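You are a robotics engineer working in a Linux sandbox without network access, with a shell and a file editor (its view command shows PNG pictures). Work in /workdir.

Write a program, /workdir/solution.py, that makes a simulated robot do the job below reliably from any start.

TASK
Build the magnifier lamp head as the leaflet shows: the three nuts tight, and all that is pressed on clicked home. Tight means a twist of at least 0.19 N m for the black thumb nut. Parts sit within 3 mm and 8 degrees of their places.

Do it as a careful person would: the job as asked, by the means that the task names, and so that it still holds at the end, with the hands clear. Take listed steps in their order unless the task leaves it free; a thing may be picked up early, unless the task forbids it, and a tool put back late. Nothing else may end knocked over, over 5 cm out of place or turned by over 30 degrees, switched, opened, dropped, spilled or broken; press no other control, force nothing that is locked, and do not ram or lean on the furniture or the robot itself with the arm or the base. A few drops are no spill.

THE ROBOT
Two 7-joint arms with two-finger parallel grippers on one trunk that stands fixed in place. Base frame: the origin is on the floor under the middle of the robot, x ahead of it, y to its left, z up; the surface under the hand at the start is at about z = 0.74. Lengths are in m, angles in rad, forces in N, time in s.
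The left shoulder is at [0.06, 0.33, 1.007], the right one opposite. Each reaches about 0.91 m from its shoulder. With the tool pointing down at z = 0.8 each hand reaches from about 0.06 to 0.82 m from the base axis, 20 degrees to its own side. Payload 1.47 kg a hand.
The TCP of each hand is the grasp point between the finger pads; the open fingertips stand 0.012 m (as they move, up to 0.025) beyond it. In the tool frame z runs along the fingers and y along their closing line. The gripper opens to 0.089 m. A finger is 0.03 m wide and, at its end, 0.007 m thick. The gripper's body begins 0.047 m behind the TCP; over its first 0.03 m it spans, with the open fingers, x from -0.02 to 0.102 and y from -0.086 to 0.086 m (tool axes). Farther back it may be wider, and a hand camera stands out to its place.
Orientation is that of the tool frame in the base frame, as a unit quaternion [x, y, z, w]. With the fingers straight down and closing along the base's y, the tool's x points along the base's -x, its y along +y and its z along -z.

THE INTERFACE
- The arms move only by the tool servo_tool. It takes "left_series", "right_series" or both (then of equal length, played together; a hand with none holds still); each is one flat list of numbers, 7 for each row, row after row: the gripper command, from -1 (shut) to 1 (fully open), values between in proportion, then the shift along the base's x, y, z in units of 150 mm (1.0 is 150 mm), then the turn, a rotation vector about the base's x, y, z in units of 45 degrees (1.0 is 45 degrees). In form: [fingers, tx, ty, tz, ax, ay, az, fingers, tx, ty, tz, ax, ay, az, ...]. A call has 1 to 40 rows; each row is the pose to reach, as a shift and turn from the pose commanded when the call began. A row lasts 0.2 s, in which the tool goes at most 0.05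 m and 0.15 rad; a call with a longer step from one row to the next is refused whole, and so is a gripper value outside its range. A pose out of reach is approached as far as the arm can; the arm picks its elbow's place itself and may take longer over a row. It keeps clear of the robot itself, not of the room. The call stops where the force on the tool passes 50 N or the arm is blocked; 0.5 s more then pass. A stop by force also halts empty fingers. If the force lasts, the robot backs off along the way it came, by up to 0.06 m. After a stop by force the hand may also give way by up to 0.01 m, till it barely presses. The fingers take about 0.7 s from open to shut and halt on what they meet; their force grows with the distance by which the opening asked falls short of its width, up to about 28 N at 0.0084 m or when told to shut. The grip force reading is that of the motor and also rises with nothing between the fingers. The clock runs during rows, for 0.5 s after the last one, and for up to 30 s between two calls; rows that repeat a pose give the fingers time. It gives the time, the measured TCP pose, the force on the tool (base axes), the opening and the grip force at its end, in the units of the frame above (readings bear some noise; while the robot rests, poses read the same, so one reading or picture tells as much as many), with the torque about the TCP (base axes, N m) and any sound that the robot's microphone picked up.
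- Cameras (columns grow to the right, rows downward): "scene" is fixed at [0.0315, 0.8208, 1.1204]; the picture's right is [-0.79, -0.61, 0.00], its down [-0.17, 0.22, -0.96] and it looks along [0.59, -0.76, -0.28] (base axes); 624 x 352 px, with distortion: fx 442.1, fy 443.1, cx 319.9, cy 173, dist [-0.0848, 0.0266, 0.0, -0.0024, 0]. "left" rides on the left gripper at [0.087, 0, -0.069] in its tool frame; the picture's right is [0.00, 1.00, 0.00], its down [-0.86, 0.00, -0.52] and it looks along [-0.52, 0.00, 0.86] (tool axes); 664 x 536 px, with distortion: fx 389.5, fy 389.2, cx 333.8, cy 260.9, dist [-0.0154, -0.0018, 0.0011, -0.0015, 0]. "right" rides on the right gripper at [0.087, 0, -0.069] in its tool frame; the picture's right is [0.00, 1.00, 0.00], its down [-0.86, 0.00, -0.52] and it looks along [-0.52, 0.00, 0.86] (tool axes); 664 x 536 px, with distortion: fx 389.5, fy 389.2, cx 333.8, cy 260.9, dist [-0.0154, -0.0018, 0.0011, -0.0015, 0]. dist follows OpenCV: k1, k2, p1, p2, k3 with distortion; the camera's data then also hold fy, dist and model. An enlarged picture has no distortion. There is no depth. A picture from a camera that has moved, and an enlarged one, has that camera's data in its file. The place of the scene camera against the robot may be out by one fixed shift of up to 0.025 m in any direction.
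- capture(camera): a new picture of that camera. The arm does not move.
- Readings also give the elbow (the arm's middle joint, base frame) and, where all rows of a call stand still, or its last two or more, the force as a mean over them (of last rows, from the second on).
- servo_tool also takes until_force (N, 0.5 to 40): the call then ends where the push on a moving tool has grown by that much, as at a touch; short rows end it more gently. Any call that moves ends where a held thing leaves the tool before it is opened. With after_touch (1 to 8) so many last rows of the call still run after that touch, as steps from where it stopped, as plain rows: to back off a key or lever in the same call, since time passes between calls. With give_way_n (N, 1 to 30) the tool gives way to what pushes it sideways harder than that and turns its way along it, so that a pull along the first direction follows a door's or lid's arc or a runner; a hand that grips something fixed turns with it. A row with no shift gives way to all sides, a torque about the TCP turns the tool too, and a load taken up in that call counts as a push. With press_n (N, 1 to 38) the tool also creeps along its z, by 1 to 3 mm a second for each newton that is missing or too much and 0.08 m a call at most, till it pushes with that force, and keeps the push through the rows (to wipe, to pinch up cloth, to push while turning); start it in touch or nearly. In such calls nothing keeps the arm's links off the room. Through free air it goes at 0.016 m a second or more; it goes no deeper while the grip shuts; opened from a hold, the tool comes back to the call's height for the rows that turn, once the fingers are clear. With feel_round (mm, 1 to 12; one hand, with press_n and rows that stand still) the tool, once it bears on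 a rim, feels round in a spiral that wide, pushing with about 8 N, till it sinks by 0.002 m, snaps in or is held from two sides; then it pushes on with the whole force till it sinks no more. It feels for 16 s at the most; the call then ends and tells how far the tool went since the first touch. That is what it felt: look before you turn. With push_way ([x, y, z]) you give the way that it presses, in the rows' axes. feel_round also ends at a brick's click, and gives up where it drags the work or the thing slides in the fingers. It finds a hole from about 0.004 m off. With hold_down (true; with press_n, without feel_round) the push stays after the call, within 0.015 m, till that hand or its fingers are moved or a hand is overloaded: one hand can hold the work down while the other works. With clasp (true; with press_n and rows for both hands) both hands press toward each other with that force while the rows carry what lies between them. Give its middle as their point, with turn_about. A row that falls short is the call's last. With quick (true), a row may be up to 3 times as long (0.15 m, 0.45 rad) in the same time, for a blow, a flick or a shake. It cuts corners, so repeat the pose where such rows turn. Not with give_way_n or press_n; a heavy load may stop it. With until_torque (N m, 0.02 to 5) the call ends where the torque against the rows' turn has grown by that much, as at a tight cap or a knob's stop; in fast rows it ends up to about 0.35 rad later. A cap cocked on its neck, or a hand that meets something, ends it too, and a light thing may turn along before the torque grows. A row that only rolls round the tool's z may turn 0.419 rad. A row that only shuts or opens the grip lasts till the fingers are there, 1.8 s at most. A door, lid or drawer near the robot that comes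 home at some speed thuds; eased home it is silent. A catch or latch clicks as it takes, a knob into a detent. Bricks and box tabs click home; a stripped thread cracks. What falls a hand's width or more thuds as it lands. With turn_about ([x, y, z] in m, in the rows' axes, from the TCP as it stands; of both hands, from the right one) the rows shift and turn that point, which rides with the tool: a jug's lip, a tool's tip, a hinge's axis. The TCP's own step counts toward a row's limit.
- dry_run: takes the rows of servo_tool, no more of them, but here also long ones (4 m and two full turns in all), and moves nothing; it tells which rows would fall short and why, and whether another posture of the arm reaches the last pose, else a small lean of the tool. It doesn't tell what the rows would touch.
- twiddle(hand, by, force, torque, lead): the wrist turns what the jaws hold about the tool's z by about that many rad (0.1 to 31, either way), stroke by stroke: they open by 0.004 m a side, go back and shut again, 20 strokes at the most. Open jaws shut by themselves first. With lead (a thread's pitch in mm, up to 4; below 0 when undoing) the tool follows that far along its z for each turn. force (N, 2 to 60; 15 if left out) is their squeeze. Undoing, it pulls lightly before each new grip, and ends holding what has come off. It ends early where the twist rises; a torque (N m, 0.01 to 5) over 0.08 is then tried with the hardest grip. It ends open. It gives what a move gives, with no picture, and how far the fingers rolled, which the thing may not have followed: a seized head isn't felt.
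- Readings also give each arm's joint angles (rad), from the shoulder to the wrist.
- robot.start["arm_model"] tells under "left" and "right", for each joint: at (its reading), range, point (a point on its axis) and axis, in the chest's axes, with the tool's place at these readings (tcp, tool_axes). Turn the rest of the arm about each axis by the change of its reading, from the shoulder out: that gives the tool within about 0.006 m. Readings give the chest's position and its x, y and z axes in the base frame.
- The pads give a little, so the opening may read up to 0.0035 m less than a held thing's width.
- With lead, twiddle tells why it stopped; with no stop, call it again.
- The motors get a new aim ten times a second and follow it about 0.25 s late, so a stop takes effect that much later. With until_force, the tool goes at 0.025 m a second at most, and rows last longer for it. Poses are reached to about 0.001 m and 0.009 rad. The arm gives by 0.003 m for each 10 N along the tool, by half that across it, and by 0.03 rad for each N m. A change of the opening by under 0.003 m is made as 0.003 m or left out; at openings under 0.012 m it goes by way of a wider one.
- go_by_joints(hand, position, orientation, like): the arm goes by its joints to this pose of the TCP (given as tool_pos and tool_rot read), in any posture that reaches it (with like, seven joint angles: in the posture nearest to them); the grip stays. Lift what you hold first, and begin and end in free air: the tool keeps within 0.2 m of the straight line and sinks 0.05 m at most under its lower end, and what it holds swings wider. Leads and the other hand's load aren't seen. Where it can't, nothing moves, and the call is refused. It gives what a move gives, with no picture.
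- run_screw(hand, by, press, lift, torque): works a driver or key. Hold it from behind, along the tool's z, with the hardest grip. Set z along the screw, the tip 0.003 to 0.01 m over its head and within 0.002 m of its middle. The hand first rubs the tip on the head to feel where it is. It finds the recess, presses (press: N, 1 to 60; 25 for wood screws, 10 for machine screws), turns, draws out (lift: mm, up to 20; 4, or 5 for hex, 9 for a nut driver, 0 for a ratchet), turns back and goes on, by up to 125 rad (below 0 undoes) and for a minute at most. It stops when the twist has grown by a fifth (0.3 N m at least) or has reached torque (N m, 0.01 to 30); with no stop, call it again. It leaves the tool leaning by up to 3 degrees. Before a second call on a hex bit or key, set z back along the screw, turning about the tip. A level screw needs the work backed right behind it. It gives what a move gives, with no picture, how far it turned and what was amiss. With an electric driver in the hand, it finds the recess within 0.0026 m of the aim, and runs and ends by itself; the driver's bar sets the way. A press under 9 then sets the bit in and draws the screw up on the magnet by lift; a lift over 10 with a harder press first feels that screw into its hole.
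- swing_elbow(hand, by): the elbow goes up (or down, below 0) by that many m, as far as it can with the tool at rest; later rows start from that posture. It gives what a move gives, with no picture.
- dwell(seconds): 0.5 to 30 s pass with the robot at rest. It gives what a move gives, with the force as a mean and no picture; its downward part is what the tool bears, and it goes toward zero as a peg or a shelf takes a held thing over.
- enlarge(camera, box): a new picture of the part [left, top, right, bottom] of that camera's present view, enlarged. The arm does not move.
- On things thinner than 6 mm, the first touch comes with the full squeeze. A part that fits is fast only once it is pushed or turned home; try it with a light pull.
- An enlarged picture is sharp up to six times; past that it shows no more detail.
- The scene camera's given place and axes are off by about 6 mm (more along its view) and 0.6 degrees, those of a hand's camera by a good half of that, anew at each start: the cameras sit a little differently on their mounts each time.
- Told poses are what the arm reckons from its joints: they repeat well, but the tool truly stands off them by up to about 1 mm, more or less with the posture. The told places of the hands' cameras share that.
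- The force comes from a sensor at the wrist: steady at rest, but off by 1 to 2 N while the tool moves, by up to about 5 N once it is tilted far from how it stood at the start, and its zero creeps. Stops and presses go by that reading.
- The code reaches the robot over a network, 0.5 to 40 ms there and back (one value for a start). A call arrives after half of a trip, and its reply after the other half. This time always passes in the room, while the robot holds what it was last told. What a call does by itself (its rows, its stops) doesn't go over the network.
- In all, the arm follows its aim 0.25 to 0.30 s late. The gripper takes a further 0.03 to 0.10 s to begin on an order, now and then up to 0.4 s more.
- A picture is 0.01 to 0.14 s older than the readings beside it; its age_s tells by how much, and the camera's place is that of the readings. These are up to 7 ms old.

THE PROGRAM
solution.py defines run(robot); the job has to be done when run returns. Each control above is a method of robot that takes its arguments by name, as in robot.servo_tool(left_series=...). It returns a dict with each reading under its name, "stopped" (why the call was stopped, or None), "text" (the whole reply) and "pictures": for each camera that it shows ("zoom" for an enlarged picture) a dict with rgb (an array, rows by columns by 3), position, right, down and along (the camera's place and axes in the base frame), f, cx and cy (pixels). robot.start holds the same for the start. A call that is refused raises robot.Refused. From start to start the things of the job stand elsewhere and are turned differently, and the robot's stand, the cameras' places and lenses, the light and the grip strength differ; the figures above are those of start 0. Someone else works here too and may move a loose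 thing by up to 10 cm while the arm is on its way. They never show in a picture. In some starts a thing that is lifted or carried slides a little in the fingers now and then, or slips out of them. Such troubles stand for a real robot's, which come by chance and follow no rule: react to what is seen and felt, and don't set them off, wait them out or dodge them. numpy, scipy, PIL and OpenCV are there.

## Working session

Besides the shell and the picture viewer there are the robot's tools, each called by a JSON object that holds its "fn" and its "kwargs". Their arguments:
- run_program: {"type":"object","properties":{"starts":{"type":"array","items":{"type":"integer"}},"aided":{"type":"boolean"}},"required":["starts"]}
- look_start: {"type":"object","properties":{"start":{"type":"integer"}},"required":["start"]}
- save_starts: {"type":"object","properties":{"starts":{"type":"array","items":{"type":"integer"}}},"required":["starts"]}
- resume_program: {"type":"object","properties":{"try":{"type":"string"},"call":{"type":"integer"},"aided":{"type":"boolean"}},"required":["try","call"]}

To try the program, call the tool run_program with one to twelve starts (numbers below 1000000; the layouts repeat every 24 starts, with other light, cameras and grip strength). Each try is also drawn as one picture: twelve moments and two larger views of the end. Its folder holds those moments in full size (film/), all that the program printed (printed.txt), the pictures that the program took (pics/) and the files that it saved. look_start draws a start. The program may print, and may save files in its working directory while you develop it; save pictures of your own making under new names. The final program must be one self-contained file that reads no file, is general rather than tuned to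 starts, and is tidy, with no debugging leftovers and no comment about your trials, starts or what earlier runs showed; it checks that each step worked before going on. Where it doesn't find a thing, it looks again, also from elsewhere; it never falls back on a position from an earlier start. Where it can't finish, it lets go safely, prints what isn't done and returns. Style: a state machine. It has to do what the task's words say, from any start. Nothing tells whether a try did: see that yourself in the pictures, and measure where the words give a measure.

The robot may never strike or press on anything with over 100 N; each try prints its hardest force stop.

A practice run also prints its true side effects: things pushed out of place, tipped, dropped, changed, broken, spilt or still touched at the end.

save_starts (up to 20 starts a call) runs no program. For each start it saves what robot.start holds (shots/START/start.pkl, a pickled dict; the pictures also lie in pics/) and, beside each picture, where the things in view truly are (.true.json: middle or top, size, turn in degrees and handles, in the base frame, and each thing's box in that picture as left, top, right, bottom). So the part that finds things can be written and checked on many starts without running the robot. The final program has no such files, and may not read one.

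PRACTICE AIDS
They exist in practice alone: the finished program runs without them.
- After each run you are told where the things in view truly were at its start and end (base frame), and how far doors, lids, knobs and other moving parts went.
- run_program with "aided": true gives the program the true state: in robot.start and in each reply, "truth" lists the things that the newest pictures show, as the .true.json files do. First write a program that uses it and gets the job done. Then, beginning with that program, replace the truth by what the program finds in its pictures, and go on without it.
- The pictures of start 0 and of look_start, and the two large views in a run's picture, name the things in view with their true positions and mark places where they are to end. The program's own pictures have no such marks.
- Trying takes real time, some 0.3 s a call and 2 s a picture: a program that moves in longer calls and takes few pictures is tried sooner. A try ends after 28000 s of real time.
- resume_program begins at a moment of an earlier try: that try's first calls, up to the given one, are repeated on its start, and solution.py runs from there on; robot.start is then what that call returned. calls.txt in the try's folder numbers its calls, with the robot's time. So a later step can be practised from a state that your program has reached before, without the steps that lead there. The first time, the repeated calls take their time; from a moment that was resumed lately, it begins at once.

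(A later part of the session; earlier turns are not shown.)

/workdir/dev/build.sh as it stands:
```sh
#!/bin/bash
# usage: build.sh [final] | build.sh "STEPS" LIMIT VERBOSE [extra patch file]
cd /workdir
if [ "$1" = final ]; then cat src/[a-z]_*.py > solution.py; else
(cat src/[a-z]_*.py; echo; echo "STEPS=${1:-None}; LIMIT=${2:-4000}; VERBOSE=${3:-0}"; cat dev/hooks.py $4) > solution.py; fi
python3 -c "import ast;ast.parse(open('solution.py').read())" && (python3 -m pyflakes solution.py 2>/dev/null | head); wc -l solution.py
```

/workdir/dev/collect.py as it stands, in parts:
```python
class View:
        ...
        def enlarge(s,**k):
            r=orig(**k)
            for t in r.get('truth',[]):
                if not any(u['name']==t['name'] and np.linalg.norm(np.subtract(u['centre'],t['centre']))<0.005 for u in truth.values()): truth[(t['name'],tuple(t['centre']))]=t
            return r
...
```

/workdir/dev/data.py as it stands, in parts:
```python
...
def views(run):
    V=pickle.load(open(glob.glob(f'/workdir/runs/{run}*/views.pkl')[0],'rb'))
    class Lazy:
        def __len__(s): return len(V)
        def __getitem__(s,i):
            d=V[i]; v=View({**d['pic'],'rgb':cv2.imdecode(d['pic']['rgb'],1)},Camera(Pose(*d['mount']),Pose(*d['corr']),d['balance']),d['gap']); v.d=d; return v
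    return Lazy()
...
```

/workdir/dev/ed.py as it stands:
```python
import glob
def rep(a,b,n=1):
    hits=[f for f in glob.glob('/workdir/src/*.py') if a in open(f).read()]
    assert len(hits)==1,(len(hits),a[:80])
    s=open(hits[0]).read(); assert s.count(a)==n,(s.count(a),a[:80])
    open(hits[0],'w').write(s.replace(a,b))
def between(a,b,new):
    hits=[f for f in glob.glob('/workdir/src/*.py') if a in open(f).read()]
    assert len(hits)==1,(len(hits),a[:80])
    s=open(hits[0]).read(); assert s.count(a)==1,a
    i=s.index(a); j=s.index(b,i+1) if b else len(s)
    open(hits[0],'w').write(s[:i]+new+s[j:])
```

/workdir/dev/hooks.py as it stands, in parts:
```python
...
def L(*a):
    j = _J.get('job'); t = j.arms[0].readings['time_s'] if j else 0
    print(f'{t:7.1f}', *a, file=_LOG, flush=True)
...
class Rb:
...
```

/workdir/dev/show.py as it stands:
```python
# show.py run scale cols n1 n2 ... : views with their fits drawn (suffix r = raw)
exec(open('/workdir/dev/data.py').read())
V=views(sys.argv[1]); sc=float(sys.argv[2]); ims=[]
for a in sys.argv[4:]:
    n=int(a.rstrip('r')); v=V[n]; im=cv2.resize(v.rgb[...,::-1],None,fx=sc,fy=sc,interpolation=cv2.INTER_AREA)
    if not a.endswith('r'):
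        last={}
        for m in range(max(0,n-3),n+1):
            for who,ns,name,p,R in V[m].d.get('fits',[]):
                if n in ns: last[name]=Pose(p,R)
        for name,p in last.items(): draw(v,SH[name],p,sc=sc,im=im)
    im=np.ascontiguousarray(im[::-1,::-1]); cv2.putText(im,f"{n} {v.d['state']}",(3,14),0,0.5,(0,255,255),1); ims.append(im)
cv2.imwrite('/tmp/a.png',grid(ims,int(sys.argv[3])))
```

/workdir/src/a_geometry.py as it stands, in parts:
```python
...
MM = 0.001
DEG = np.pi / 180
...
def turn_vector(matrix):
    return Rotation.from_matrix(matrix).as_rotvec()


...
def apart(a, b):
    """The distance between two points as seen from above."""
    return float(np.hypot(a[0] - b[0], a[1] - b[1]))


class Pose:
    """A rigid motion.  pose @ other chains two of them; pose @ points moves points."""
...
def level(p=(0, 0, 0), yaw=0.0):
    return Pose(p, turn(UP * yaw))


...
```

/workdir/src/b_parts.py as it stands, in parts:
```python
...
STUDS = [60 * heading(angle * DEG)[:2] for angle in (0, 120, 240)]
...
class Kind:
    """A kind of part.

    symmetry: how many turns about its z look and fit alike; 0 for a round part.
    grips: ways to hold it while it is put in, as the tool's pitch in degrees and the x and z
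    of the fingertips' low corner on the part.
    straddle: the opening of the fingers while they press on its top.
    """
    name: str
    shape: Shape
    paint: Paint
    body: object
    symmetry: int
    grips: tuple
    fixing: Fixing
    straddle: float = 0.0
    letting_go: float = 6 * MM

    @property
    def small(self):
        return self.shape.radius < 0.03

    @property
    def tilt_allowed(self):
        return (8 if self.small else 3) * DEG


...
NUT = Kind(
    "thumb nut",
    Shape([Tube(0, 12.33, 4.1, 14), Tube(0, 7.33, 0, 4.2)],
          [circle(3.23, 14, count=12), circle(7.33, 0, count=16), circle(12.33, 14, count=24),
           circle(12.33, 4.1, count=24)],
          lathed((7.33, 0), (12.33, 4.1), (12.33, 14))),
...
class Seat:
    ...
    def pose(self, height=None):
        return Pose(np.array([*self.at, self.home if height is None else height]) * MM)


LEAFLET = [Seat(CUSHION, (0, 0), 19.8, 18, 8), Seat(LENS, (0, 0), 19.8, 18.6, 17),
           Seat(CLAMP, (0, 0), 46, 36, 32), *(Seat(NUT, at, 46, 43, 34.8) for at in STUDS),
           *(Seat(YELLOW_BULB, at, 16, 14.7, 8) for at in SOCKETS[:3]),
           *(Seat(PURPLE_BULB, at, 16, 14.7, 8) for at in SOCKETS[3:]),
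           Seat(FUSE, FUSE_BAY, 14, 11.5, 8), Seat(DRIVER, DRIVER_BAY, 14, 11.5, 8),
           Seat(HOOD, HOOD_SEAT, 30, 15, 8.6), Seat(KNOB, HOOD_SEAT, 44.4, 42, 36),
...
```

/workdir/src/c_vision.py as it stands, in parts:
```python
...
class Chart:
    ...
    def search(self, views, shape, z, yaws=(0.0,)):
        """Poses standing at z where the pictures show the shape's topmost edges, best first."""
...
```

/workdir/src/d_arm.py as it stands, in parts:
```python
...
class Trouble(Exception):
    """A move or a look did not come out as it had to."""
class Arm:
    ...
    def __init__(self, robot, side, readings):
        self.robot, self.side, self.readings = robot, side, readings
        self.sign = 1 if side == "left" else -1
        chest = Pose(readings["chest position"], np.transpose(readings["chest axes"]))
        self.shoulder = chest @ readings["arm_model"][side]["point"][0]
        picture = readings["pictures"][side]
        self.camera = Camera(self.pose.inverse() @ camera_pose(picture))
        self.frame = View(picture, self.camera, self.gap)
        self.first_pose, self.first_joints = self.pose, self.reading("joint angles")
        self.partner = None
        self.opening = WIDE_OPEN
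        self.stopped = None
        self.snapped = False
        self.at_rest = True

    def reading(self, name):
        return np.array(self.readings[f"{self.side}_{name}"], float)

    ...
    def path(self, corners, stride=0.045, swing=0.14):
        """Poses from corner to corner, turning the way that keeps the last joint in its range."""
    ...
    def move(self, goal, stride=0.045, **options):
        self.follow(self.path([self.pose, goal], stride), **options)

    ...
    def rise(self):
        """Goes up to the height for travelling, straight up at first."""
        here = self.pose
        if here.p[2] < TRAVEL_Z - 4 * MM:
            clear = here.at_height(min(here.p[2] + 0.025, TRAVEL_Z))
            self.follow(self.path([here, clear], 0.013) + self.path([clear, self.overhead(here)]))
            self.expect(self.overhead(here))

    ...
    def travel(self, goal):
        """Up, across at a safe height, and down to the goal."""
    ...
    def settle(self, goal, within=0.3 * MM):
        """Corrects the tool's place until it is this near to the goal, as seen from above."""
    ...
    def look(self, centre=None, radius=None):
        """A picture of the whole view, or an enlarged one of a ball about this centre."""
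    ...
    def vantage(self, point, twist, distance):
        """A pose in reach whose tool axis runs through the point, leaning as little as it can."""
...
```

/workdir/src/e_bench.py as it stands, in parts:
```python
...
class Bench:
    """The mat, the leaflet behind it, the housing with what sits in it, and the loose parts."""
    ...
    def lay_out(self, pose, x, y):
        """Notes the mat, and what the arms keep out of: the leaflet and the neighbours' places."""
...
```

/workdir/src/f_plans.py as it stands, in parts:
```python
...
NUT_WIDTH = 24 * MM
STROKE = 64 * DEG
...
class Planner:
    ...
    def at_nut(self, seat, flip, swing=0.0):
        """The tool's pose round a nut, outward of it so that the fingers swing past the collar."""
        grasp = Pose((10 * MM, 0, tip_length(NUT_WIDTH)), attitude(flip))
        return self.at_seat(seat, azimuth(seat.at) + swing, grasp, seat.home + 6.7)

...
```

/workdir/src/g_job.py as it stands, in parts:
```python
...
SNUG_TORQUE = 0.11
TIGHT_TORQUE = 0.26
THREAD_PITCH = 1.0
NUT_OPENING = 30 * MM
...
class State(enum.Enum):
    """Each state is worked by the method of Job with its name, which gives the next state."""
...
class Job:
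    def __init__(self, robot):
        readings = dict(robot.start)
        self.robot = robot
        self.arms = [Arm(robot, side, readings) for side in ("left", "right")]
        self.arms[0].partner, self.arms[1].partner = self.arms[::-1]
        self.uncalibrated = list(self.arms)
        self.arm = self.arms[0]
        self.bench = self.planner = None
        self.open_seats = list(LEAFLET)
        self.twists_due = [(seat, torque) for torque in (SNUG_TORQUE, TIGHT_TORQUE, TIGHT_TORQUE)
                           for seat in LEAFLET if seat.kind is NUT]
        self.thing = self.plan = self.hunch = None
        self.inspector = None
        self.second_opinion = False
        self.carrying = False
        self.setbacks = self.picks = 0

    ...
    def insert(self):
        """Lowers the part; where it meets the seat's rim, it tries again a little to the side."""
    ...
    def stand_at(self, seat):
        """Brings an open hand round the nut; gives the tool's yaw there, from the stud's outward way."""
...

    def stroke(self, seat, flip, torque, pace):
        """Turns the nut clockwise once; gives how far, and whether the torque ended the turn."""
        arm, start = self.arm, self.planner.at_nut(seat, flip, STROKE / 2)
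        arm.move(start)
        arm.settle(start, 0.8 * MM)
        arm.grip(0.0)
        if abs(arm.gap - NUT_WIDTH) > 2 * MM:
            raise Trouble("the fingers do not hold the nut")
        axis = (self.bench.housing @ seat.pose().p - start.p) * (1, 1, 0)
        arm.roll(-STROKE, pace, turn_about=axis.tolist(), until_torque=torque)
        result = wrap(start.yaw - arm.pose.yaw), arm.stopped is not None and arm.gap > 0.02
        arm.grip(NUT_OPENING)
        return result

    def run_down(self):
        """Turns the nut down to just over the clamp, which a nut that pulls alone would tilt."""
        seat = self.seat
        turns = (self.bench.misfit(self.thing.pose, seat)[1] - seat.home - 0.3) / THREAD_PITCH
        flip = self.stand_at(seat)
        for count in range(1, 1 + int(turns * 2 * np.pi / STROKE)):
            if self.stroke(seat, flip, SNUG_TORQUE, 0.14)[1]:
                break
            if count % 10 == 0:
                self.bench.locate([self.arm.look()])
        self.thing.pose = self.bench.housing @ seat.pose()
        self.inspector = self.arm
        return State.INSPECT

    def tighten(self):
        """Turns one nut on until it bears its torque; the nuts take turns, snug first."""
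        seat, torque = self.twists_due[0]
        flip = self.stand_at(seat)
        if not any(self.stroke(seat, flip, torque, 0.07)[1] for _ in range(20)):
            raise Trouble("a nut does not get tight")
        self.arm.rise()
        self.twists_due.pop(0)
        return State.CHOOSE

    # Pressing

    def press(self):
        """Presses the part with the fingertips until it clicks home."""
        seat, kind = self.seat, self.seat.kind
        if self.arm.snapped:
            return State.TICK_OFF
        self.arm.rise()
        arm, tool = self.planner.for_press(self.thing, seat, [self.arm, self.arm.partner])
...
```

```bash
cd /workdir && cat > dev/probe_t.py <<'E'
import numpy as np
from scipy.spatial.transform import Rotation as Ro
np.set_printoptions(precision=2,suppress=True,linewidth=200)
H='left'
class P:
    def __init__(s,robot): s.r=robot; s.d=dict(robot.start); s.g=-1.0; s.nut=np.array([0.663,0.105])
    def up(s,r): s.d.update(r); return r
    def p(s): return np.array(s.d[H+'_tool_pos'])
    def R(s): return Ro.from_quat(s.d[H+'_tool_rot']).as_matrix()
    def axis(s):
        x=s.R()[:,0]*[1,1,0]; return x*0.01*np.sign((s.nut-s.p()[:2])@x[:2])
    def yaw(s): return np.degrees(np.arctan2(s.R()[1,0],s.R()[0,0]))
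    def tq(s): return s.d[H+'_torque'][2]-np.cross(s.axis(),s.d[H+'_contact_force'])[2]
    def true(s):
        t=s.r.enlarge(camera=H,box=[0,0,664,536]).get('truth',[]); t=[q for q in t if 'nut' in q['name'] and np.hypot(*(np.array(q['centre'][:2])-s.nut))<0.02]
        return t[0]['yaw'] if t else None
    def show(s,tag,r=None,true=False):
        ex=[l[:50] for l in (r or {}).get('text','').split('\n') if l.startswith(('heard','stopped'))]
        print(tag,f"yaw {s.yaw():.1f} Tz {s.d[H+'_torque'][2]} ax {s.tq():.3f} F {s.d[H+'_contact_force']} gap {s.d[H+'_finger_gap']} gf {s.d[H+'_grasp_force']}",s.true() if true else '',*ex)
    def roll(s,deg,n=1,**k):
        rows=[v for i in range(1,n+1) for v in (s.g,0,0,0,0,0,deg/45*i/n)]
        return s.up(s.r.servo_tool(**{H+'_series':rows},turn_about=s.axis().tolist(),**k))
    def grip(s,g): s.g=g; return s.up(s.r.servo_tool(**{H+'_series':[g,0,0,0,0,0,0]}))
    def dwell(s,t=0.5): return s.up(s.r.dwell(seconds=t))
def run(robot):
    p=P(robot); p.show('start',true=True); p.show('dwell',p.dwell())
    for i in range(14):
        r=p.roll(-2.5); p.show('roll',r); a=p.tq(); p.dwell(); b=p.tq(); p.dwell(2); print('      then',round(b,3),round(p.tq(),3),f'yaw {p.yaw():.1f}',p.true())
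        if p.tq()<-0.42: break
    p.grip(-0.32); p.dwell(); p.show('open',true=True)
E
cp dev/probe_t.py solution.py; sed -n 1150,1158p runs/029_start4/calls.txt
```

```text
1150 1565.2 s dwell
1151 1565.3 s enlarge
1152 1567.1 s servo_tool
1153 1568.5 s servo_tool
1154 1569.5 s dwell
1155 1570.5 s servo_tool
1156 1571.9 s servo_tool
1157 1572.8 s servo_tool
1158 1574.2 s servo_tool
```

{"fn": "resume_program", "kwargs": {"try": "029_start4", "call": 1155, "aided": true}}

```text
start 4: the program ran to its end; ended at 1636 s after 61 calls; force stops 0; side effects: none; picture: runs/030_start4/film.png
truly, at the start (base frame, m): cushion ring middle [0.74, -0.235, 0.754], turned 90.0 degrees; magnifier lens middle [0.621, -0.223, 0.757], turned -90.0 degrees; clamp ring middle [0.741, -0.083, 0.756], turned -90.0 degrees; black thumb nut middle [0.561, -0.04, 0.757], turned -86.0 degrees; black thumb nut middle [0.569, -0.305, 0.749], turned 17.0 degrees; black thumb nut middle [0.606, -0.126, 0.757], turned -21.0 degrees; yellow bulb unit middle [0.539, 0.247, 0.759], turned -90.0 degrees; yellow bulb unit middle [0.647, 0.504, 0.759], turned -136.0 degrees; yellow bulb unit middle [0.488, 0.237, 0.759], turned 155.0 degrees; purple bulb unit middle [0.473, 0.334, 0.749], turned 47.0 degrees; purple bulb unit middle [0.496, 0.463, 0.759], turned -162.0 degrees; purple bulb unit middle [0.489, 0.375, 0.759], turned -97.0 degrees; lamp driver middle [0.466, -0.096, 0.75], turned 80.0 degrees; red plug-in fuse middle [0.537, -0.099, 0.755], turned -1.0 degrees; neck hood middle [0.769, 0.187, 0.768], turned -90.0 degrees; dimmer knob middle [0.474, 0.099, 0.752], turned -12.0 degrees
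truly, at the end (base frame, m): cushion ring middle [0.603, 0.105, 0.763], turned 135.0 degrees; magnifier lens middle [0.603, 0.105, 0.775], turned -60.0 degrees; clamp ring middle [0.615, 0.106, 0.788], turned -90.0 degrees; black thumb nut middle [0.664, 0.105, 0.791], turned 75.0 degrees; black thumb nut middle [0.573, 0.157, 0.793], turned 129.0 degrees; black thumb nut middle [0.574, 0.053, 0.792], turned 65.0 degrees; yellow bulb unit middle [0.539, 0.247, 0.759], turned -90.0 degrees; yellow bulb unit middle [0.647, 0.504, 0.759], turned -136.0 degrees; yellow bulb unit middle [0.488, 0.237, 0.759], turned 156.0 degrees; purple bulb unit middle [0.473, 0.334, 0.749], turned 47.0 degrees; purple bulb unit middle [0.496, 0.463, 0.759], turned -162.0 degrees; purple bulb unit middle [0.489, 0.375, 0.759], turned -97.0 degrees; lamp driver middle [0.466, -0.096, 0.75], turned 80.0 degrees; red plug-in fuse middle [0.537, -0.099, 0.755], turned -1.0 degrees; neck hood middle [0.769, 0.187, 0.768], turned -90.0 degrees; dimmer knob middle [0.474, 0.099, 0.752], turned -17.0 degrees
start yaw 32.8 Tz 0.03 ax 0.039 F [-0.6, 0.7, 0.2] gap 0.0245 gf 28.3 97.0
dwell yaw 32.8 Tz 0.01 ax 0.018 F [-0.4, 0.7, -0.1] gap 0.0245 gf 28.2 
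roll yaw 30.3 Tz 0.12 ax 0.143 F [-2.6, 1.1, 0.7] gap 0.0245 gf 28.1 
      then 0.039 -0.015 yaw 30.1 97.0
roll yaw 28.0 Tz 0.06 ax 0.077 F [-1.7, 1.0, 0.0] gap 0.024 gf 28.2 
      then 0.049 0.016 yaw 27.8 97.0
roll yaw 25.4 Tz 0.18 ax 0.174 F [1.2, -0.1, -0.1] gap 0.024 gf 27.6 
      then 0.133 0.092 yaw 25.3 96.0
roll yaw 23.0 Tz 0.15 ax 0.173 F [-0.7, 2.2, 0.2] gap 0.0235 gf 27.7 
      then 0.135 0.068 yaw 22.8 95.0
roll yaw 20.5 Tz 0.18 ax 0.210 F [-2.5, 2.3, 1.4] gap 0.024 gf 27.5 
      then 0.105 0.127 yaw 20.3 93.0
roll yaw 18.1 Tz 0.22 ax 0.241 F [-2.6, 1.4, 1.0] gap 0.024 gf 28.1 
      then 0.144 0.107 yaw 17.9 92.0
roll yaw 15.7 Tz 0.22 ax 0.229 F [-1.6, 0.5, 0.2] gap 0.024 gf 27.1 
      then 0.112 0.135 yaw 15.5 90.0
roll yaw 13.2 Tz 0.27 ax 0.275 F [-0.4, 0.4, -0.4] gap 0.024 gf 27.4 
      then 0.134 0.038 yaw 12.7 87.0
roll yaw 10.6 Tz 0.28 ax 0.280 F [1.5, 0.3, 0.4] gap 0.024 gf 27.4 
      then 0.205 0.127 yaw 10.3 85.0
roll yaw 8.1 Tz 0.28 ax 0.291 F [1.4, 1.3, -0.2] gap 0.024 gf 28.1 
      then 0.176 0.093 yaw 7.9 83.0
roll yaw 5.7 Tz 0.31 ax 0.318 F [1.1, 0.9, 0.0] gap 0.024 gf 28.4 
      then 0.209 0.143 yaw 5.3 81.0
roll yaw 3.0 Tz 0.22 ax 0.223 F [-0.7, 0.3, 0.3] gap 0.024 gf 27.5 
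      then 0.161 0.14 yaw 2.7 79.0
roll yaw 0.7 Tz 0.36 ax 0.353 F [0.5, -0.7, -0.6] gap 0.0245 gf 27.4 
      then 0.154 0.138 yaw 0.3 76.0
roll yaw -1.7 Tz 0.31 ax 0.314 F [1.9, 0.3, 0.0] gap 0.0245 gf 27.8 
      then 0.242 0.094 yaw -2.1 75.0
open yaw -2.1 Tz 0.03 ax 0.032 F [-0.4, 0.2, 0.2] gap 0.0305 gf 0.0 75.0
```

```bash
cd /workdir && python3 - <<'E'
s=open('dev/probe_t.py').read()
s=s[:s.index('def run(')]+'''def run(robot):
    p=P(robot)
    def steps(n,deg,lim):
        out=[]
        for i in range(n):
            r=p.roll(-deg); out.append(f"{p.tq():.2f}"+('!'+r['text'].partition('heard')[2][:20] if 'heard' in r['text'] else ''))
            if p.tq()>lim: break
        print(' '.join(out), f'yaw {p.yaw():.1f}', p.true()); return len(out)*deg
    def again(back,wait=1):
        p.grip(-0.32); p.dwell(); p.show('open',true=True); p.roll(back,int(back/8)+1); p.dwell(wait); p.show('back',true=True); p.grip(-1)
    a=steps(14,4,0.3); again(a,30)
    a=steps(14,4,0.9); again(a)
    a=steps(14,4,0.9); again(a)
    a=steps(14,4,0.9); again(a)
'''
open('solution.py','w').write(s)
E
```

```text
(no output)
```

{"fn": "resume_program", "kwargs": {"try": "029_start4", "call": 1155, "aided": true}}

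```text
start 4: the program ran to its end; ended at 1665 s after 80 calls; force stops 0; side effects: lamp nut0 is still touched; picture: runs/031_start4/film.png
truly, at the start (base frame, m): cushion ring middle [0.74, -0.235, 0.754], turned 90.0 degrees; magnifier lens middle [0.621, -0.223, 0.757], turned -90.0 degrees; clamp ring middle [0.741, -0.083, 0.756], turned -90.0 degrees; black thumb nut middle [0.561, -0.04, 0.757], turned -86.0 degrees; black thumb nut middle [0.569, -0.305, 0.749], turned 17.0 degrees; black thumb nut middle [0.606, -0.126, 0.757], turned -21.0 degrees; yellow bulb unit middle [0.539, 0.247, 0.759], turned -90.0 degrees; yellow bulb unit middle [0.647, 0.504, 0.759], turned -136.0 degrees; yellow bulb unit middle [0.488, 0.237, 0.759], turned 155.0 degrees; purple bulb unit middle [0.473, 0.334, 0.749], turned 47.0 degrees; purple bulb unit middle [0.496, 0.463, 0.759], turned -162.0 degrees; purple bulb unit middle [0.489, 0.375, 0.759], turned -97.0 degrees; lamp driver middle [0.466, -0.096, 0.75], turned 80.0 degrees; red plug-in fuse middle [0.537, -0.099, 0.755], turned -1.0 degrees; neck hood middle [0.769, 0.187, 0.768], turned -90.0 degrees; dimmer knob middle [0.474, 0.099, 0.752], turned -12.0 degrees
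truly, at the end (base frame, m): cushion ring middle [0.603, 0.105, 0.763], turned 135.0 degrees; magnifier lens middle [0.603, 0.105, 0.775], turned -60.0 degrees; clamp ring middle [0.615, 0.106, 0.788], turned -90.0 degrees; black thumb nut middle [0.664, 0.105, 0.791], turned 51.0 degrees; black thumb nut middle [0.574, 0.157, 0.793], turned 128.0 degrees; black thumb nut middle [0.574, 0.053, 0.792], turned 69.0 degrees; yellow bulb unit middle [0.539, 0.247, 0.759], turned -90.0 degrees; yellow bulb unit middle [0.647, 0.504, 0.759], turned -136.0 degrees; yellow bulb unit middle [0.488, 0.237, 0.759], turned 156.0 degrees; purple bulb unit middle [0.473, 0.334, 0.749], turned 47.0 degrees; purple bulb unit middle [0.496, 0.463, 0.759], turned -162.0 degrees; purple bulb unit middle [0.489, 0.375, 0.759], turned -97.0 degrees; lamp driver middle [0.466, -0.096, 0.75], turned 80.0 degrees; red plug-in fuse middle [0.537, -0.099, 0.755], turned -1.0 degrees; neck hood middle [0.769, 0.187, 0.768], turned -90.0 degrees; dimmer knob middle [0.474, 0.099, 0.752], turned -17.0 degrees
0.09 0.20 0.25 0.29 0.29 0.30 yaw 9.2 86.0
open yaw 8.5 Tz 0.04 ax 0.043 F [-0.3, 0.3, 0.3] gap 0.0305 gf 0.0 87.0
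back yaw 32.6 Tz 0.03 ax 0.030 F [-0.4, -0.2, -0.2] gap 0.0305 gf 0.1 87.0
0.22 0.19 0.04 0.08 0.25 0.28 0.30 0.35 0.25 0.26 0.36 0.22 0.23 0.18 yaw -23.2 75.0
open yaw -23.3 Tz 0.03 ax 0.029 F [-0.4, 0.1, -0.4] gap 0.0295 gf 0.2 75.0
back yaw 32.6 Tz 0.03 ax 0.034 F [-0.6, 0.1, -0.4] gap 0.0295 gf 0.1 75.0
0.19 0.23 0.27 0.24 0.21 0.19 0.14 0.11 0.23 0.27 0.29 0.31 0.28 0.26 yaw -22.7 61.0
open yaw -23.3 Tz 0.03 ax 0.031 F [-0.4, 0.3, -0.1] gap 0.03 gf 0.1 62.0
back yaw 32.6 Tz 0.03 ax 0.032 F [-0.6, -0.2, 0.1] gap 0.03 gf 0.0 62.0
0.11 0.27 0.32 0.36 0.34 0.30 0.25 0.31 0.24 0.23 0.13 0.09 0.24 0.32 yaw -22.7 51.0
open yaw -23.4 Tz 0.04 ax 0.041 F [-0.5, 0.3, 0.1] gap 0.03 gf 0.1 51.0
back yaw 32.6 Tz 0.04 ax 0.042 F [-0.7, -0.2, 0.0] gap 0.03 gf 0.0 51.0
```

```bash
cd /workdir; ls shots | tr '\n' ' '; ls runs/029_start4/pics | head -4; grep -m1 stock runs/029_start4/log.txt | sed 's/.*housing/housing/'; awk '$1>1540 && $1<1572' runs/029_start4/log.txt | grep refit; python3 -c "
import pickle
s=pickle.load(open('shots/4/start.pkl','rb')); print([k for k in s])"
```

```text
0 1 10 11 12 13 14 15 16 17 18 19 2 24 25 3 4 5 6 7 8 9 000_left.json
000_left.png
000_right.json
000_right.png
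housing [605.5 106.6 750. ] tilt 0.0 az 0 yaw 0.9 mat [650.5 107.9 750. ] [163.  397.8   0. ] 0.0 14.5s
 1562.5   fit refit [122] 338/366 moved [ 1.3 -0.1  0.1] [ 0.  -0.  -0.9] at [603.3 104.7 750.3]
 1565.2   fit refit [123] 291/325 moved [ 0.  -0.3 -0.1] [ 0. -0.  0.] at [603.3 104.4 750.1]
['stopped', 'text', 'time_s', 'left_tool_pos', 'left_tool_rot', 'left_contact_force', 'left_torque', 'left_finger_gap', 'left_grasp_force', 'left_joint angles', 'left_elbow', 'right_tool_pos', 'right_tool_rot', 'right_contact_force', 'right_torque', 'right_finger_gap', 'right_grasp_force', 'right_joint angles', 'right_elbow', 'chest position', 'chest axes', 'pictures', 'arm_model']
```

```bash
cd /workdir && python3 - <<'E'
import sys; sys.path.insert(0,'dev')
from ed import *
between("    def stroke(self, seat, flip, torque, pace):", "    def run_down(self):", '''    def take_nut(self, seat, flip):
        """Grips the nut at the start of a stroke; gives the way from the TCP to the nut's axis."""
        arm, start = self.arm, self.planner.at_nut(seat, flip, STROKE / 2)
        arm.move(start)
        arm.settle(start, 0.8 * MM)
        arm.idle_torque = arm.reading("torque")[2]
        arm.grip(0.0)
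        if abs(arm.gap - NUT_WIDTH) > 2 * MM:
            raise Trouble("the fingers do not hold the nut")
        return (self.bench.housing @ seat.pose().p - start.p) * (1, 1, 0)

    def spin_nut(self, seat, flip):
        """Turns the nut on by one quick stroke; tells whether it has come to bear."""
        axis = self.take_nut(seat, flip)
        self.arm.roll(-STROKE, 0.14, turn_about=axis.tolist(), until_torque=SNUG_TORQUE)
        bears = self.arm.stopped is not None and self.arm.gap > NUT_WIDTH - 4 * MM
        self.arm.grip(NUT_OPENING)
        return bears

    def wrench_nut(self, seat, flip):
        """Turns the nut on by one stroke of small steps; gives the twist that it has borne.

        A stop by torque would spring back and undo it, so the twist is read after each step.
        """
        arm, axis, twists = self.arm, self.take_nut(seat, flip), [0.0, 0.0]
        while len(twists) < 16 and np.mean(twists[-2:]) < AMPLE_TORQUE:
            arm.roll(-STROKE / 14, turn_about=axis.tolist())
            twists.append(arm.reading("torque")[2] - arm.idle_torque - np.cross(axis, arm.force)[2])
        arm.grip(NUT_OPENING)
        return sorted(twists)[-2]

''')
rep("if self.stroke(seat, flip, SNUG_TORQUE, 0.14)[1]:", "if self.spin_nut(seat, flip):")
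between("    def tighten(self):", "    # Pressing", '''    def tighten(self):
        """Turns one nut on; the nuts take turns, first till they bear and then till they are tight."""
        seat, hard = self.twists_due[0]
        flip = self.stand_at(seat)
        if hard:
            done = any(self.wrench_nut(seat, flip) > TIGHT_TORQUE for _ in range(8))
        else:
            done = any(self.spin_nut(seat, flip) for _ in range(20))
        if not done:
            raise Trouble("a nut does not get tight")
        self.arm.rise()
        self.twists_due.pop(0)
        return State.CHOOSE

''')
rep("""        self.twists_due = [(seat, torque) for torque in (SNUG_TORQUE, TIGHT_TORQUE, TIGHT_TORQUE)
                           for seat in LEAFLET if seat.kind is NUT]""", """        self.twists_due = [(seat, hard) for hard in (False, True, True)
                           for seat in LEAFLET if seat.kind is NUT]""")
rep("TIGHT_TORQUE = 0.26\n", "TIGHT_TORQUE = 0.23\nAMPLE_TORQUE = 0.29\n")
rep("        self.stopped = None\n        self.snapped = False\n", "        self.idle_torque = 0.0\n        self.stopped = None\n        self.snapped = False\n")
E
cat >> dev/hooks.py <<'E'
def nuts_true(job):
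    if not _J['aided']: return ''
    out = []
    for at in STUDS:
        p = job.bench.housing @ (np.array([*at, 40]) * MM)
        t = [q for q in _J['truth'] if 'nut' in q['name'] and apart(q['centre'], p) < 0.01]
        out.append(f"{t[0]['yaw']:.0f}/{t[0]['centre'][2]*1e3:.0f}" if t else '-')
    return ' '.join(out)
_wr = Job.wrench_nut
def _w(s, seat, flip):
    tw = []; roll = s.arm.roll
    def r(a, **k):
        roll(a, **k); tw.append(round(100 * (s.arm.reading("torque")[2] - s.arm.idle_torque - np.cross(k['turn_about'], s.arm.force)[2])))
    s.arm.roll = r; before = nuts_true(s)
    try: res = _wr(s, seat, flip)
    finally: del s.arm.roll
    if _J['aided']: s.arm.look()
    L('  wrench', LEAFLET.index(seat) - 3, tw, round(res, 2), 'nuts', before, '->', nuts_true(s)); return res
Job.wrench_nut = _w
E
cat > dev/mkresume.py <<'E'
# mkresume.py run start  -> prints a patch that defines resumed_job(robot)
import pickle,sys,glob,numpy as np
run,start=sys.argv[1:3]
V=pickle.load(open(f'/workdir/runs/{run}/views.pkl','rb')); s=pickle.load(open(f'/workdir/shots/{start}/start.pkl','rb'))
cams={}
for d in V[20:]:
    side='left' if np.allclose(d['mount'][0],V[0]['mount'][0],atol=1e-9) else 'right'
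    cams[side]=[np.array(x).tolist() for x in (*d['mount'],*d['corr'],d['balance'])]
keep={k:v for k,v in s.items() if k not in('pictures','text')}
import json
print('START0 =',json.loads(json.dumps(keep,default=lambda x:np.array(x).tolist())))
print('CAMS =',cams)
print('''
def resumed_job(robot):
    rb = Rb(robot); now = dict(robot.start)
    pics = {s: robot.capture(camera=s)['pictures'][s] for s in ('left', 'right')}
    class R2(Rb):
        start = {**START0, **now, 'pictures': pics}
    rb = R2(robot); job = Job(rb); _J.update(job=job, aided='truth' in robot.start, truth=[])
    for a in job.arms:
        c = CAMS[a.side]; a.camera.mount = Pose(c[0], c[1]); a.camera.correction = Pose(c[2], c[3]); a.camera.balance = np.array(c[4])
        a.first_pose = Pose(START0[a.side + '_tool_pos'], Rotation.from_quat(START0[a.side + '_tool_rot']).as_matrix()); a.first_joints = np.array(START0[a.side + '_joint angles'])
    job.uncalibrated = []
    return job
''')
E
python3 dev/mkresume.py 029_start4 4 > /tmp/res4.py; cat >> /tmp/res4.py <<'E'
def run(robot):
    job = resumed_job(robot); b = job.bench = Bench(level((0.6033, 0.1044, 0.7501), 0.0)); b.lay_out(level((0.6505, 0.1079, 0.75)), 163, 397.8); job.planner = Planner(b, job.arms)
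    for seat in LEAFLET[:6]: b.seated[seat] = seat.pose()
    job.open_seats = LEAFLET[6:]; job.twists_due = job.twists_due[3:]
    job.arm.grip(NUT_OPENING)
    def see(tag):
        a = job.arm; a.travel(a.vantage(b.housing.p, 0, 0.15)); a.look(); L(tag, nuts_true(job))
    try:
        see('first')
        while job.twists_due: job.tighten(); see('after')
        for i in range(4):
            robot.dwell(seconds=30); robot.dwell(seconds=30); see('waited')
    except Exception: L(traceback.format_exc())
E
dev/build.sh None 9000 0 /tmp/res4.py
```

```text
2431 solution.py
```

{"fn": "resume_program", "kwargs": {"try": "029_start4", "call": 1155, "aided": true}}

```text
start 4: the program ran to its end; ended at 2028 s after 223 calls; force stops 0; side effects: none; picture: runs/032_start4/film.png
truly, at the start (base frame, m): cushion ring middle [0.74, -0.235, 0.754], turned 90.0 degrees; magnifier lens middle [0.621, -0.223, 0.757], turned -90.0 degrees; clamp ring middle [0.741, -0.083, 0.756], turned -90.0 degrees; black thumb nut middle [0.561, -0.04, 0.757], turned -86.0 degrees; black thumb nut middle [0.569, -0.305, 0.749], turned 17.0 degrees; black thumb nut middle [0.606, -0.126, 0.757], turned -21.0 degrees; yellow bulb unit middle [0.539, 0.247, 0.759], turned -90.0 degrees; yellow bulb unit middle [0.647, 0.504, 0.759], turned -136.0 degrees; yellow bulb unit middle [0.488, 0.237, 0.759], turned 155.0 degrees; purple bulb unit middle [0.473, 0.334, 0.749], turned 47.0 degrees; purple bulb unit middle [0.496, 0.463, 0.759], turned -162.0 degrees; purple bulb unit middle [0.489, 0.375, 0.759], turned -97.0 degrees; lamp driver middle [0.466, -0.096, 0.75], turned 80.0 degrees; red plug-in fuse middle [0.537, -0.099, 0.755], turned -1.0 degrees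; neck hood middle [0.769, 0.187, 0.768], turned -90.0 degrees; dimmer knob middle [0.474, 0.099, 0.752], turned -12.0 degrees
truly, at the end (base frame, m): magnifier lens middle [0.602, 0.104, 0.775], turned -61.0 degrees; clamp ring middle [0.613, 0.104, 0.788], turned -90.0 degrees; black thumb nut middle [0.662, 0.103, 0.791], turned 88.0 degrees; black thumb nut middle [0.572, 0.155, 0.793], turned 107.0 degrees; black thumb nut middle [0.572, 0.051, 0.792], turned -6.0 degrees; yellow bulb unit middle [0.539, 0.247, 0.759], turned -90.0 degrees; yellow bulb unit middle [0.647, 0.504, 0.759], turned -136.0 degrees; yellow bulb unit middle [0.488, 0.237, 0.759], turned 156.0 degrees; purple bulb unit middle [0.473, 0.334, 0.749], turned 47.0 degrees; purple bulb unit middle [0.496, 0.463, 0.759], turned -162.0 degrees; purple bulb unit middle [0.489, 0.375, 0.759], turned -97.0 degrees; lamp driver middle [0.466, -0.096, 0.75], turned 80.0 degrees; red plug-in fuse middle [0.537, -0.099, 0.755], turned -1.0 degrees; neck hood middle [0.769, 0.187, 0.768], turned -90.0 degrees; dimmer knob middle [0.474, 0.099, 0.752], turned -17.0 degrees; diffuser ring middle [0.696, 0.369, 0.759], turned -90.0 degrees
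```

```bash
cd /workdir; grep -v "refit\|swing" runs/032_start4/log.txt | cut -c1-200
```

```text
 1575.7 first 97/791 129/793 62/792
 1594.3   wrench 0 [8, 6, 20, 24, 33, 27] 0.27 nuts 97/791 129/793 62/792 -> 86/791 129/793 63/792
 1598.1 after 86/791 129/793 63/792
 1622.7   wrench 1 [17, 19, 21, 14, 14, 15, -4, 15, 25, 29, 29] 0.29 nuts 86/791 129/793 63/792 -> 92/791 110/793 64/792
 1626.9 after 92/791 110/793 64/792
 1662.6   wrench 2 [10, 13, 14, 16, 14, 17, 13, 20, 19, 21, 23, 24, 21, 21] 0.23 nuts 92/791 110/793 64/792 -> 92/791 110/793 11/792
 1676.1   wrench 2 [11, 9, 16, 13, 17, 23, 45] 0.23 nuts 92/791 110/793 11/792 -> 93/791 110/793 -6/792
 1683.1   wrench 2 [36, 29] 0.29 nuts 93/791 110/793 -6/792 -> 93/791 110/793 -6/792
 1687.1 after 93/791 110/793 -6/792
 1712.7   wrench 0 [14, 15, 23, 31, 27] 0.27 nuts 93/791 110/793 -6/792 -> 89/791 110/793 -6/792
 1716.3 after 89/791 110/793 -6/792
 1738.6   wrench 1 [12, 27, 32] 0.27 nuts 89/791 110/793 -6/792 -> 89/791 107/793 -6/792
 1742.0 after 89/791 107/793 -6/792
 1772.0   wrench 2 [35, 31] 0.31 nuts 89/791 107/793 -6/792 -> 88/791 107/793 -6/792
 1776.0 after 88/791 107/793 -6/792
 1839.0 waited 88/791 107/793 -6/792
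 1901.9 waited 88/791 107/793 -6/792
 1964.9 waited 88/791 107/793 -6/792
 2027.8 waited 88/791 107/793 -6/792
```

```bash
cd /workdir && python3 - <<'E'
import sys; sys.path.insert(0,'dev')
from ed import *
between("    def wrench_nut(self, seat, flip):", "    def run_down(self):", '''    def wrench_nut(self, seat, flip):
        """Turns the nut on by one stroke of small steps; gives the twist that it has borne.

        A stop by torque would spring back and undo it, so the twist is read after each step.
        It counts when it is read twice running.
        """
        arm, axis = self.arm, self.take_nut(seat, flip)
        twist = borne = 0.0
        for _ in range(14):
            arm.roll(-STROKE / 14, turn_about=axis.tolist())
            last, twist = twist, arm.torque - arm.idle_torque - np.cross(axis, arm.force)[2]
            borne = max(borne, min(last, twist))
            if borne > AMPLE_TORQUE:
                break
        arm.grip(NUT_OPENING)
        return borne

''')
between("    def tighten(self):", "    # Pressing", '''    def tighten(self):
        """Turns one nut on.  The nuts take turns: once till they bear, then hard, for some rounds.

        Fingers too weak for an ample twist go on for a few strokes once the nut is tight.
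        """
        seat, hard = self.twists_due[0]
        flip, twists = self.stand_at(seat), []
        for _ in range(20):
            if hard:
                twists.append(self.wrench_nut(seat, flip))
                done = twists[-1] > AMPLE_TORQUE or np.sum(np.greater(twists, TIGHT_TORQUE)) == 3
            else:
                done = self.spin_nut(seat, flip)
            if done:
                self.arm.rise()
                self.twists_due.pop(0)
                return State.CHOOSE
        raise Trouble("a nut does not get tight")

''')
rep("for hard in (False, True, True)", "for hard in (False, True, True, True)")
rep("TIGHT_TORQUE = 0.23\nAMPLE_TORQUE = 0.29\n", "TIGHT_TORQUE = 0.2\nAMPLE_TORQUE = 0.265\n")
rep('arm.idle_torque = arm.reading("torque")[2]', 'arm.idle_torque = arm.torque')
rep('''    @property
    def twist(self):''', '''    @property
    def torque(self):
        """The torque on the tool about the upright through its TCP."""
        return self.reading("torque")[2]

    @property
    def twist(self):''')
E
python3 dev/show.py 029_start2 0.6 2 232 250; cp /tmp/a.png /tmp/a1.png; python3 dev/show.py 029_start11 0.6 2 204 242;  cp /tmp/a.png /tmp/a2.png; python3 dev/show.py 029_start9 0.6 2 219 227; python3 -c "
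import cv2,numpy as np
i=[cv2.imread(f'/tmp/{n}.png') for n in ('a1','a2','a')]
w=max(x.shape[1] for x in i); cv2.imwrite('/tmp/a.png',np.vstack([np.pad(x,((0,0),(0,w-x.shape[1]),(0,0))) for x in i]))"
```

```text
(no output)
```

View /tmp/a.png

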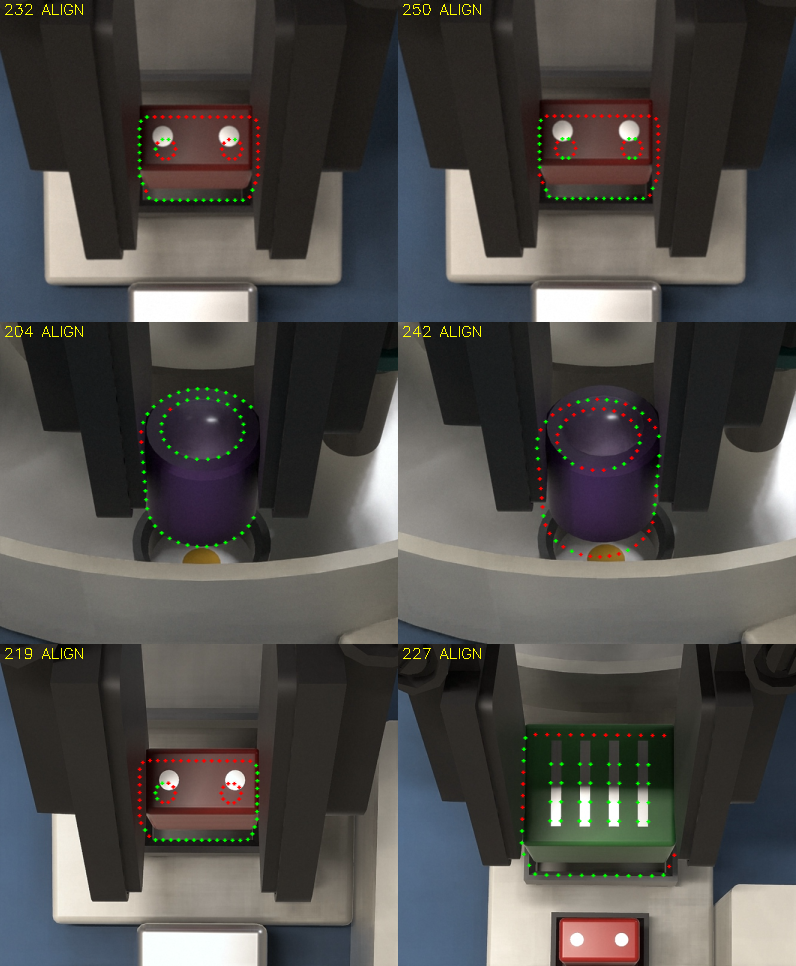

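```bash
cd /workdir && python3 - <<'E'
import re,glob,numpy as np
for d in sorted(glob.glob('runs/029_*')):
    out=[];st='';cur=None
    for l in open(d+'/log.txt'):
        w=l.split()
        if len(w)>2 and w[1].isupper() and w[1] not in('DONE','TROUBLE','JOINTS'):
            st=w[1]
            if st=='PICK': hand=w[-5]
            if st=='ALIGN': cur=[w[2][:4]+hand,'',0,'']; out.append(cur)
            if st=='PRESS': pass
        if 'fit see_hold' in l and not cur[1]:
            m=re.search(r'moved \[(.*?)\]',l); cur[1]=m[1].split()[0]
        if st=='INSERT' and ('pushed (9' in l): cur[2]+=1
        if st=='INSERT' and 'touch 3' in l and cur[0][:4] in('cush','magn','clam','thum','diff'): cur[2]+=1
        if st=='PRESS' and 'pushed' in l: cur[3]='P'
    print(d[-7:],' '.join(f"{a}{b}x{c}{e}" for a,b,c,e in out))
E
```

```text
_start0 cushr-0.2x1 magnr0.4x1 clamr0.6x26 clamr0.4x1 thuml0.7x1 thuml0.5x1 thumr-1.x5 yelll0.6x1 yelll0.6x1 yelll-0.4x1 purpl0.3x1 purpl-0.2x1 purpl0.x1 fuser1.1x1 lampr-0.5x1 neckl0.7x1 dimml-1.1x1 difflx0
_start1 cushr0.6x1 magnr0.3x1 clamr1.3x1 thuml-0.7x1 thumr0.7x2 thumr0.8x6 yelll-0.3x1 yelll-0.x1 yellr-0.4x1 purpl-0.2x1 purpl0.5x1 purpl-0.6x1 fuser0.9x1 lampr1.7x1 neckl-0.2x1 dimml-1.8x1 diffl-0.2x1
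start11 cushr-1.1x2 magnr-0.8x1 clamr-1.2x5 thumr-1.6x5 thuml0.7x1 thuml0.5x1 yelll0.x1 yelll0.x1 yelll0.3x1 purpr-2.x0 purpr-2.3x0 purpr-2.6x0 purpr-0.4x1 purpr-1.1x1 purpl0.x1 fuser-0.8x1 lampr-2.1x1P neckl-0.2x1 dimmr-2.8x3 diffl-1.5x1
_start2 cushr-1.x1 magnr-1.1x1 clamr-0.9x5 thuml0.x1 thumr-2.3x17 thumr-2.x5 yelll-0.6x1 yelll-0.2x1 yelll-0.x1 purpl-0.2x1 purpl-0.x1 purpl-0.2x1 fuser-0.1x0 fuser-0.7x1 lampr-1.6x1 neckl-0.1x1 dimml-1.4x1 diffl0.3x1
_start3 cushr0.4x1 magnr1.3x1 clamr0.7x1 thuml0.1x1 thuml0.4x1 thumr1.1x2 yelll0.4x1 yelll-0.3x1 yelll0.2x1 purpl0.x1 purpl0.2x1 purpl-0.x1 fusel-0.7x1 lampl-0.x1 neckl0.4x1 dimml-0.7x1 diffl0.1x1
_start4 cushr0.9x1 magnr2.x1 clamr0.6x1 thuml-0.1x1 thumr-0.2x2 thumr0.5x1 yelll-0.9x1 yelll0.4x1 yelll-0.3x1 purpl0.2x1 purpl0.1x1 purpr0.8x1 fusel-0.5x1 lampl-0.3x1 neckl-0.1x1 dimml-0.2x1 diffl0.2x1
_start5 cushr1.4x1 magnr0.9x1 clamr1.1x1 thuml0.6x5 thuml0.2x1
_start9 cushr-0.5x1 magnr-0.4x2 clamr-0.5x4 thuml-0.3x1 thumr-2.1x1 thumr-1.5x5 yelll-0.x1 yelll-0.1x1 yellr-0.2x1 purpr-1.8x1 purpl-0.1x1 purpl-0.5x1 fuser-0.x1 lampr-1.x1
```

```bash
cd /workdir && cat > dev/calchk.py <<'E'
exec(open('/workdir/dev/data.py').read())
import re
for run in sys.argv[1:]:
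    V=views(run); res={'l':[],'r':[]}
    for l in open(glob.glob(f'/workdir/runs/{run}*/log.txt')[0]):
        w=l.split()
        if len(w)>2 and w[1]=='PICK': kind=w[2]
        m=re.search(r'fit (pick|see_hold) \[(\d+)\] (\d+)/(\d+) moved \[(.*?)\]',l)
        if m and m[1]=='pick':
            v=V[int(m[2])]; side='l' if np.allclose(v.d['mount'][0],V[0].d['mount'][0],atol=1e-9) else 'r'
            a=np.array(m[5].split(),float)@v.tool.R; res[side].append([kind[:4],a[0],a[1],None,None]); last=res[side][-1]; corr=v.d['corr']; res[side+'c']=corr
        elif m and last[3] is None: last[3:]=np.array(m[5].split(),float)[:2]
    for s in 'lr':
        c=res[s+'c']; print(run[-7:],s,'corr',c[0]*1e3,turn_vector(c[1])/DEG,' '.join(f"{k}:{a:.1f}/{c}" for k,a,b,c,d in res[s] if c is not None))
E
python3 dev/calchk.py 029_start11 029_start2 029_start9 029_start4 029_start3
```

```text
start11 l corr [ 0.9 -0.7 -0.9] [ 0.1 -0.1 -0.1] thum:0.1/0.7 thum:0.2/0.5 yell:0.0/0.0 yell:-0.2/0.0 yell:-0.2/0.3 purp:0.0/0.0 neck:0.1/-0.2 diff:-0.3/-1.5
start11 r corr [-0.3 -0.6 -1.3] [ 0.   0.3 -0.1] cush:-0.3/-1.1 magn:0.1/-0.8 clam:-0.2/-1.2 thum:0.3/-1.6 purp:0.2/-2.0 purp:-0.0/-2.3 purp:-0.1/-2.6 purp:0.1/-0.4 purp:-0.1/-1.1 fuse:-0.4/-0.8 lamp:-0.3/-2.1 dimm:-0.2/-2.8
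_start2 l corr [-0.1 -0.8  3.5] [ 0.  -0.1  0. ] thum:0.0/0.0 yell:-0.1/-0.6 yell:0.0/-0.2 yell:-0.3/-0.0 purp:0.1/-0.2 purp:0.4/-0.0 purp:-0.1/-0.2 neck:0.3/-0.1 dimm:0.2/-1.4 diff:0.3/0.3
_start2 r corr [-0.8 -3.   2.4] [-0.4 -0.4  0.1] cush:0.1/-1.0 magn:0.3/-1.1 clam:-0.1/-0.9 thum:-0.2/-2.3 thum:-0.3/-2.0 fuse:0.0/-0.1 fuse:0.2/-0.7 lamp:0.1/-1.6
_start9 l corr [-2.8  2.  -0.8] [-0.4  0.  -0.1] thum:0.1/-0.3 yell:0.6/-0.0 yell:0.1/-0.1 purp:0.5/-0.1 purp:0.4/-0.5
_start9 r corr [-2.  -0.3 -9.9] [ 0.1  0.5 -0.5] cush:0.3/-0.5 magn:-0.0/-0.4 clam:0.0/-0.5 thum:0.2/-2.1 thum:-0.5/-1.5 yell:0.3/-0.2 purp:0.2/-1.8 fuse:-0.9/-0.0 lamp:-0.7/-1.0
_start4 l corr [1.7 0.4 2.7] [ 0.2 -0.  -0.1] thum:0.0/-0.1 yell:0.2/-0.9 yell:-0.1/0.4 yell:-0.2/-0.3 purp:-0.2/0.2 purp:-0.2/0.1 fuse:0.5/-0.5 lamp:0.2/-0.3 neck:0.5/-0.1 dimm:0.1/-0.2 diff:0.5/0.2
_start4 r corr [-4.5  0.9 -1.7] [-0.1  0.5 -0.5] cush:0.8/0.9 magn:0.8/2.0 clam:0.7/0.6 thum:-0.3/-0.2 thum:0.0/0.5 purp:-0.1/0.8
_start3 l corr [ 2.1 -4.3  6.5] [-0.4  0.1  0. ] thum:0.1/0.1 thum:0.1/0.4 yell:0.4/0.4 yell:-0.1/-0.3 yell:0.4/0.2 purp:0.2/0.0 purp:0.0/0.2 purp:-0.1/-0.0 fuse:0.1/-0.7 lamp:0.3/-0.0 neck:0.4/0.4 dimm:0.2/-0.7 diff:0.0/0.1
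_start3 r corr [ 0.5 -0.1 -2.8] [ 0.1 -0.3 -0.2] cush:-0.2/0.4 magn:-0.3/1.3 clam:-0.1/0.7 thum:-0.2/1.1
```

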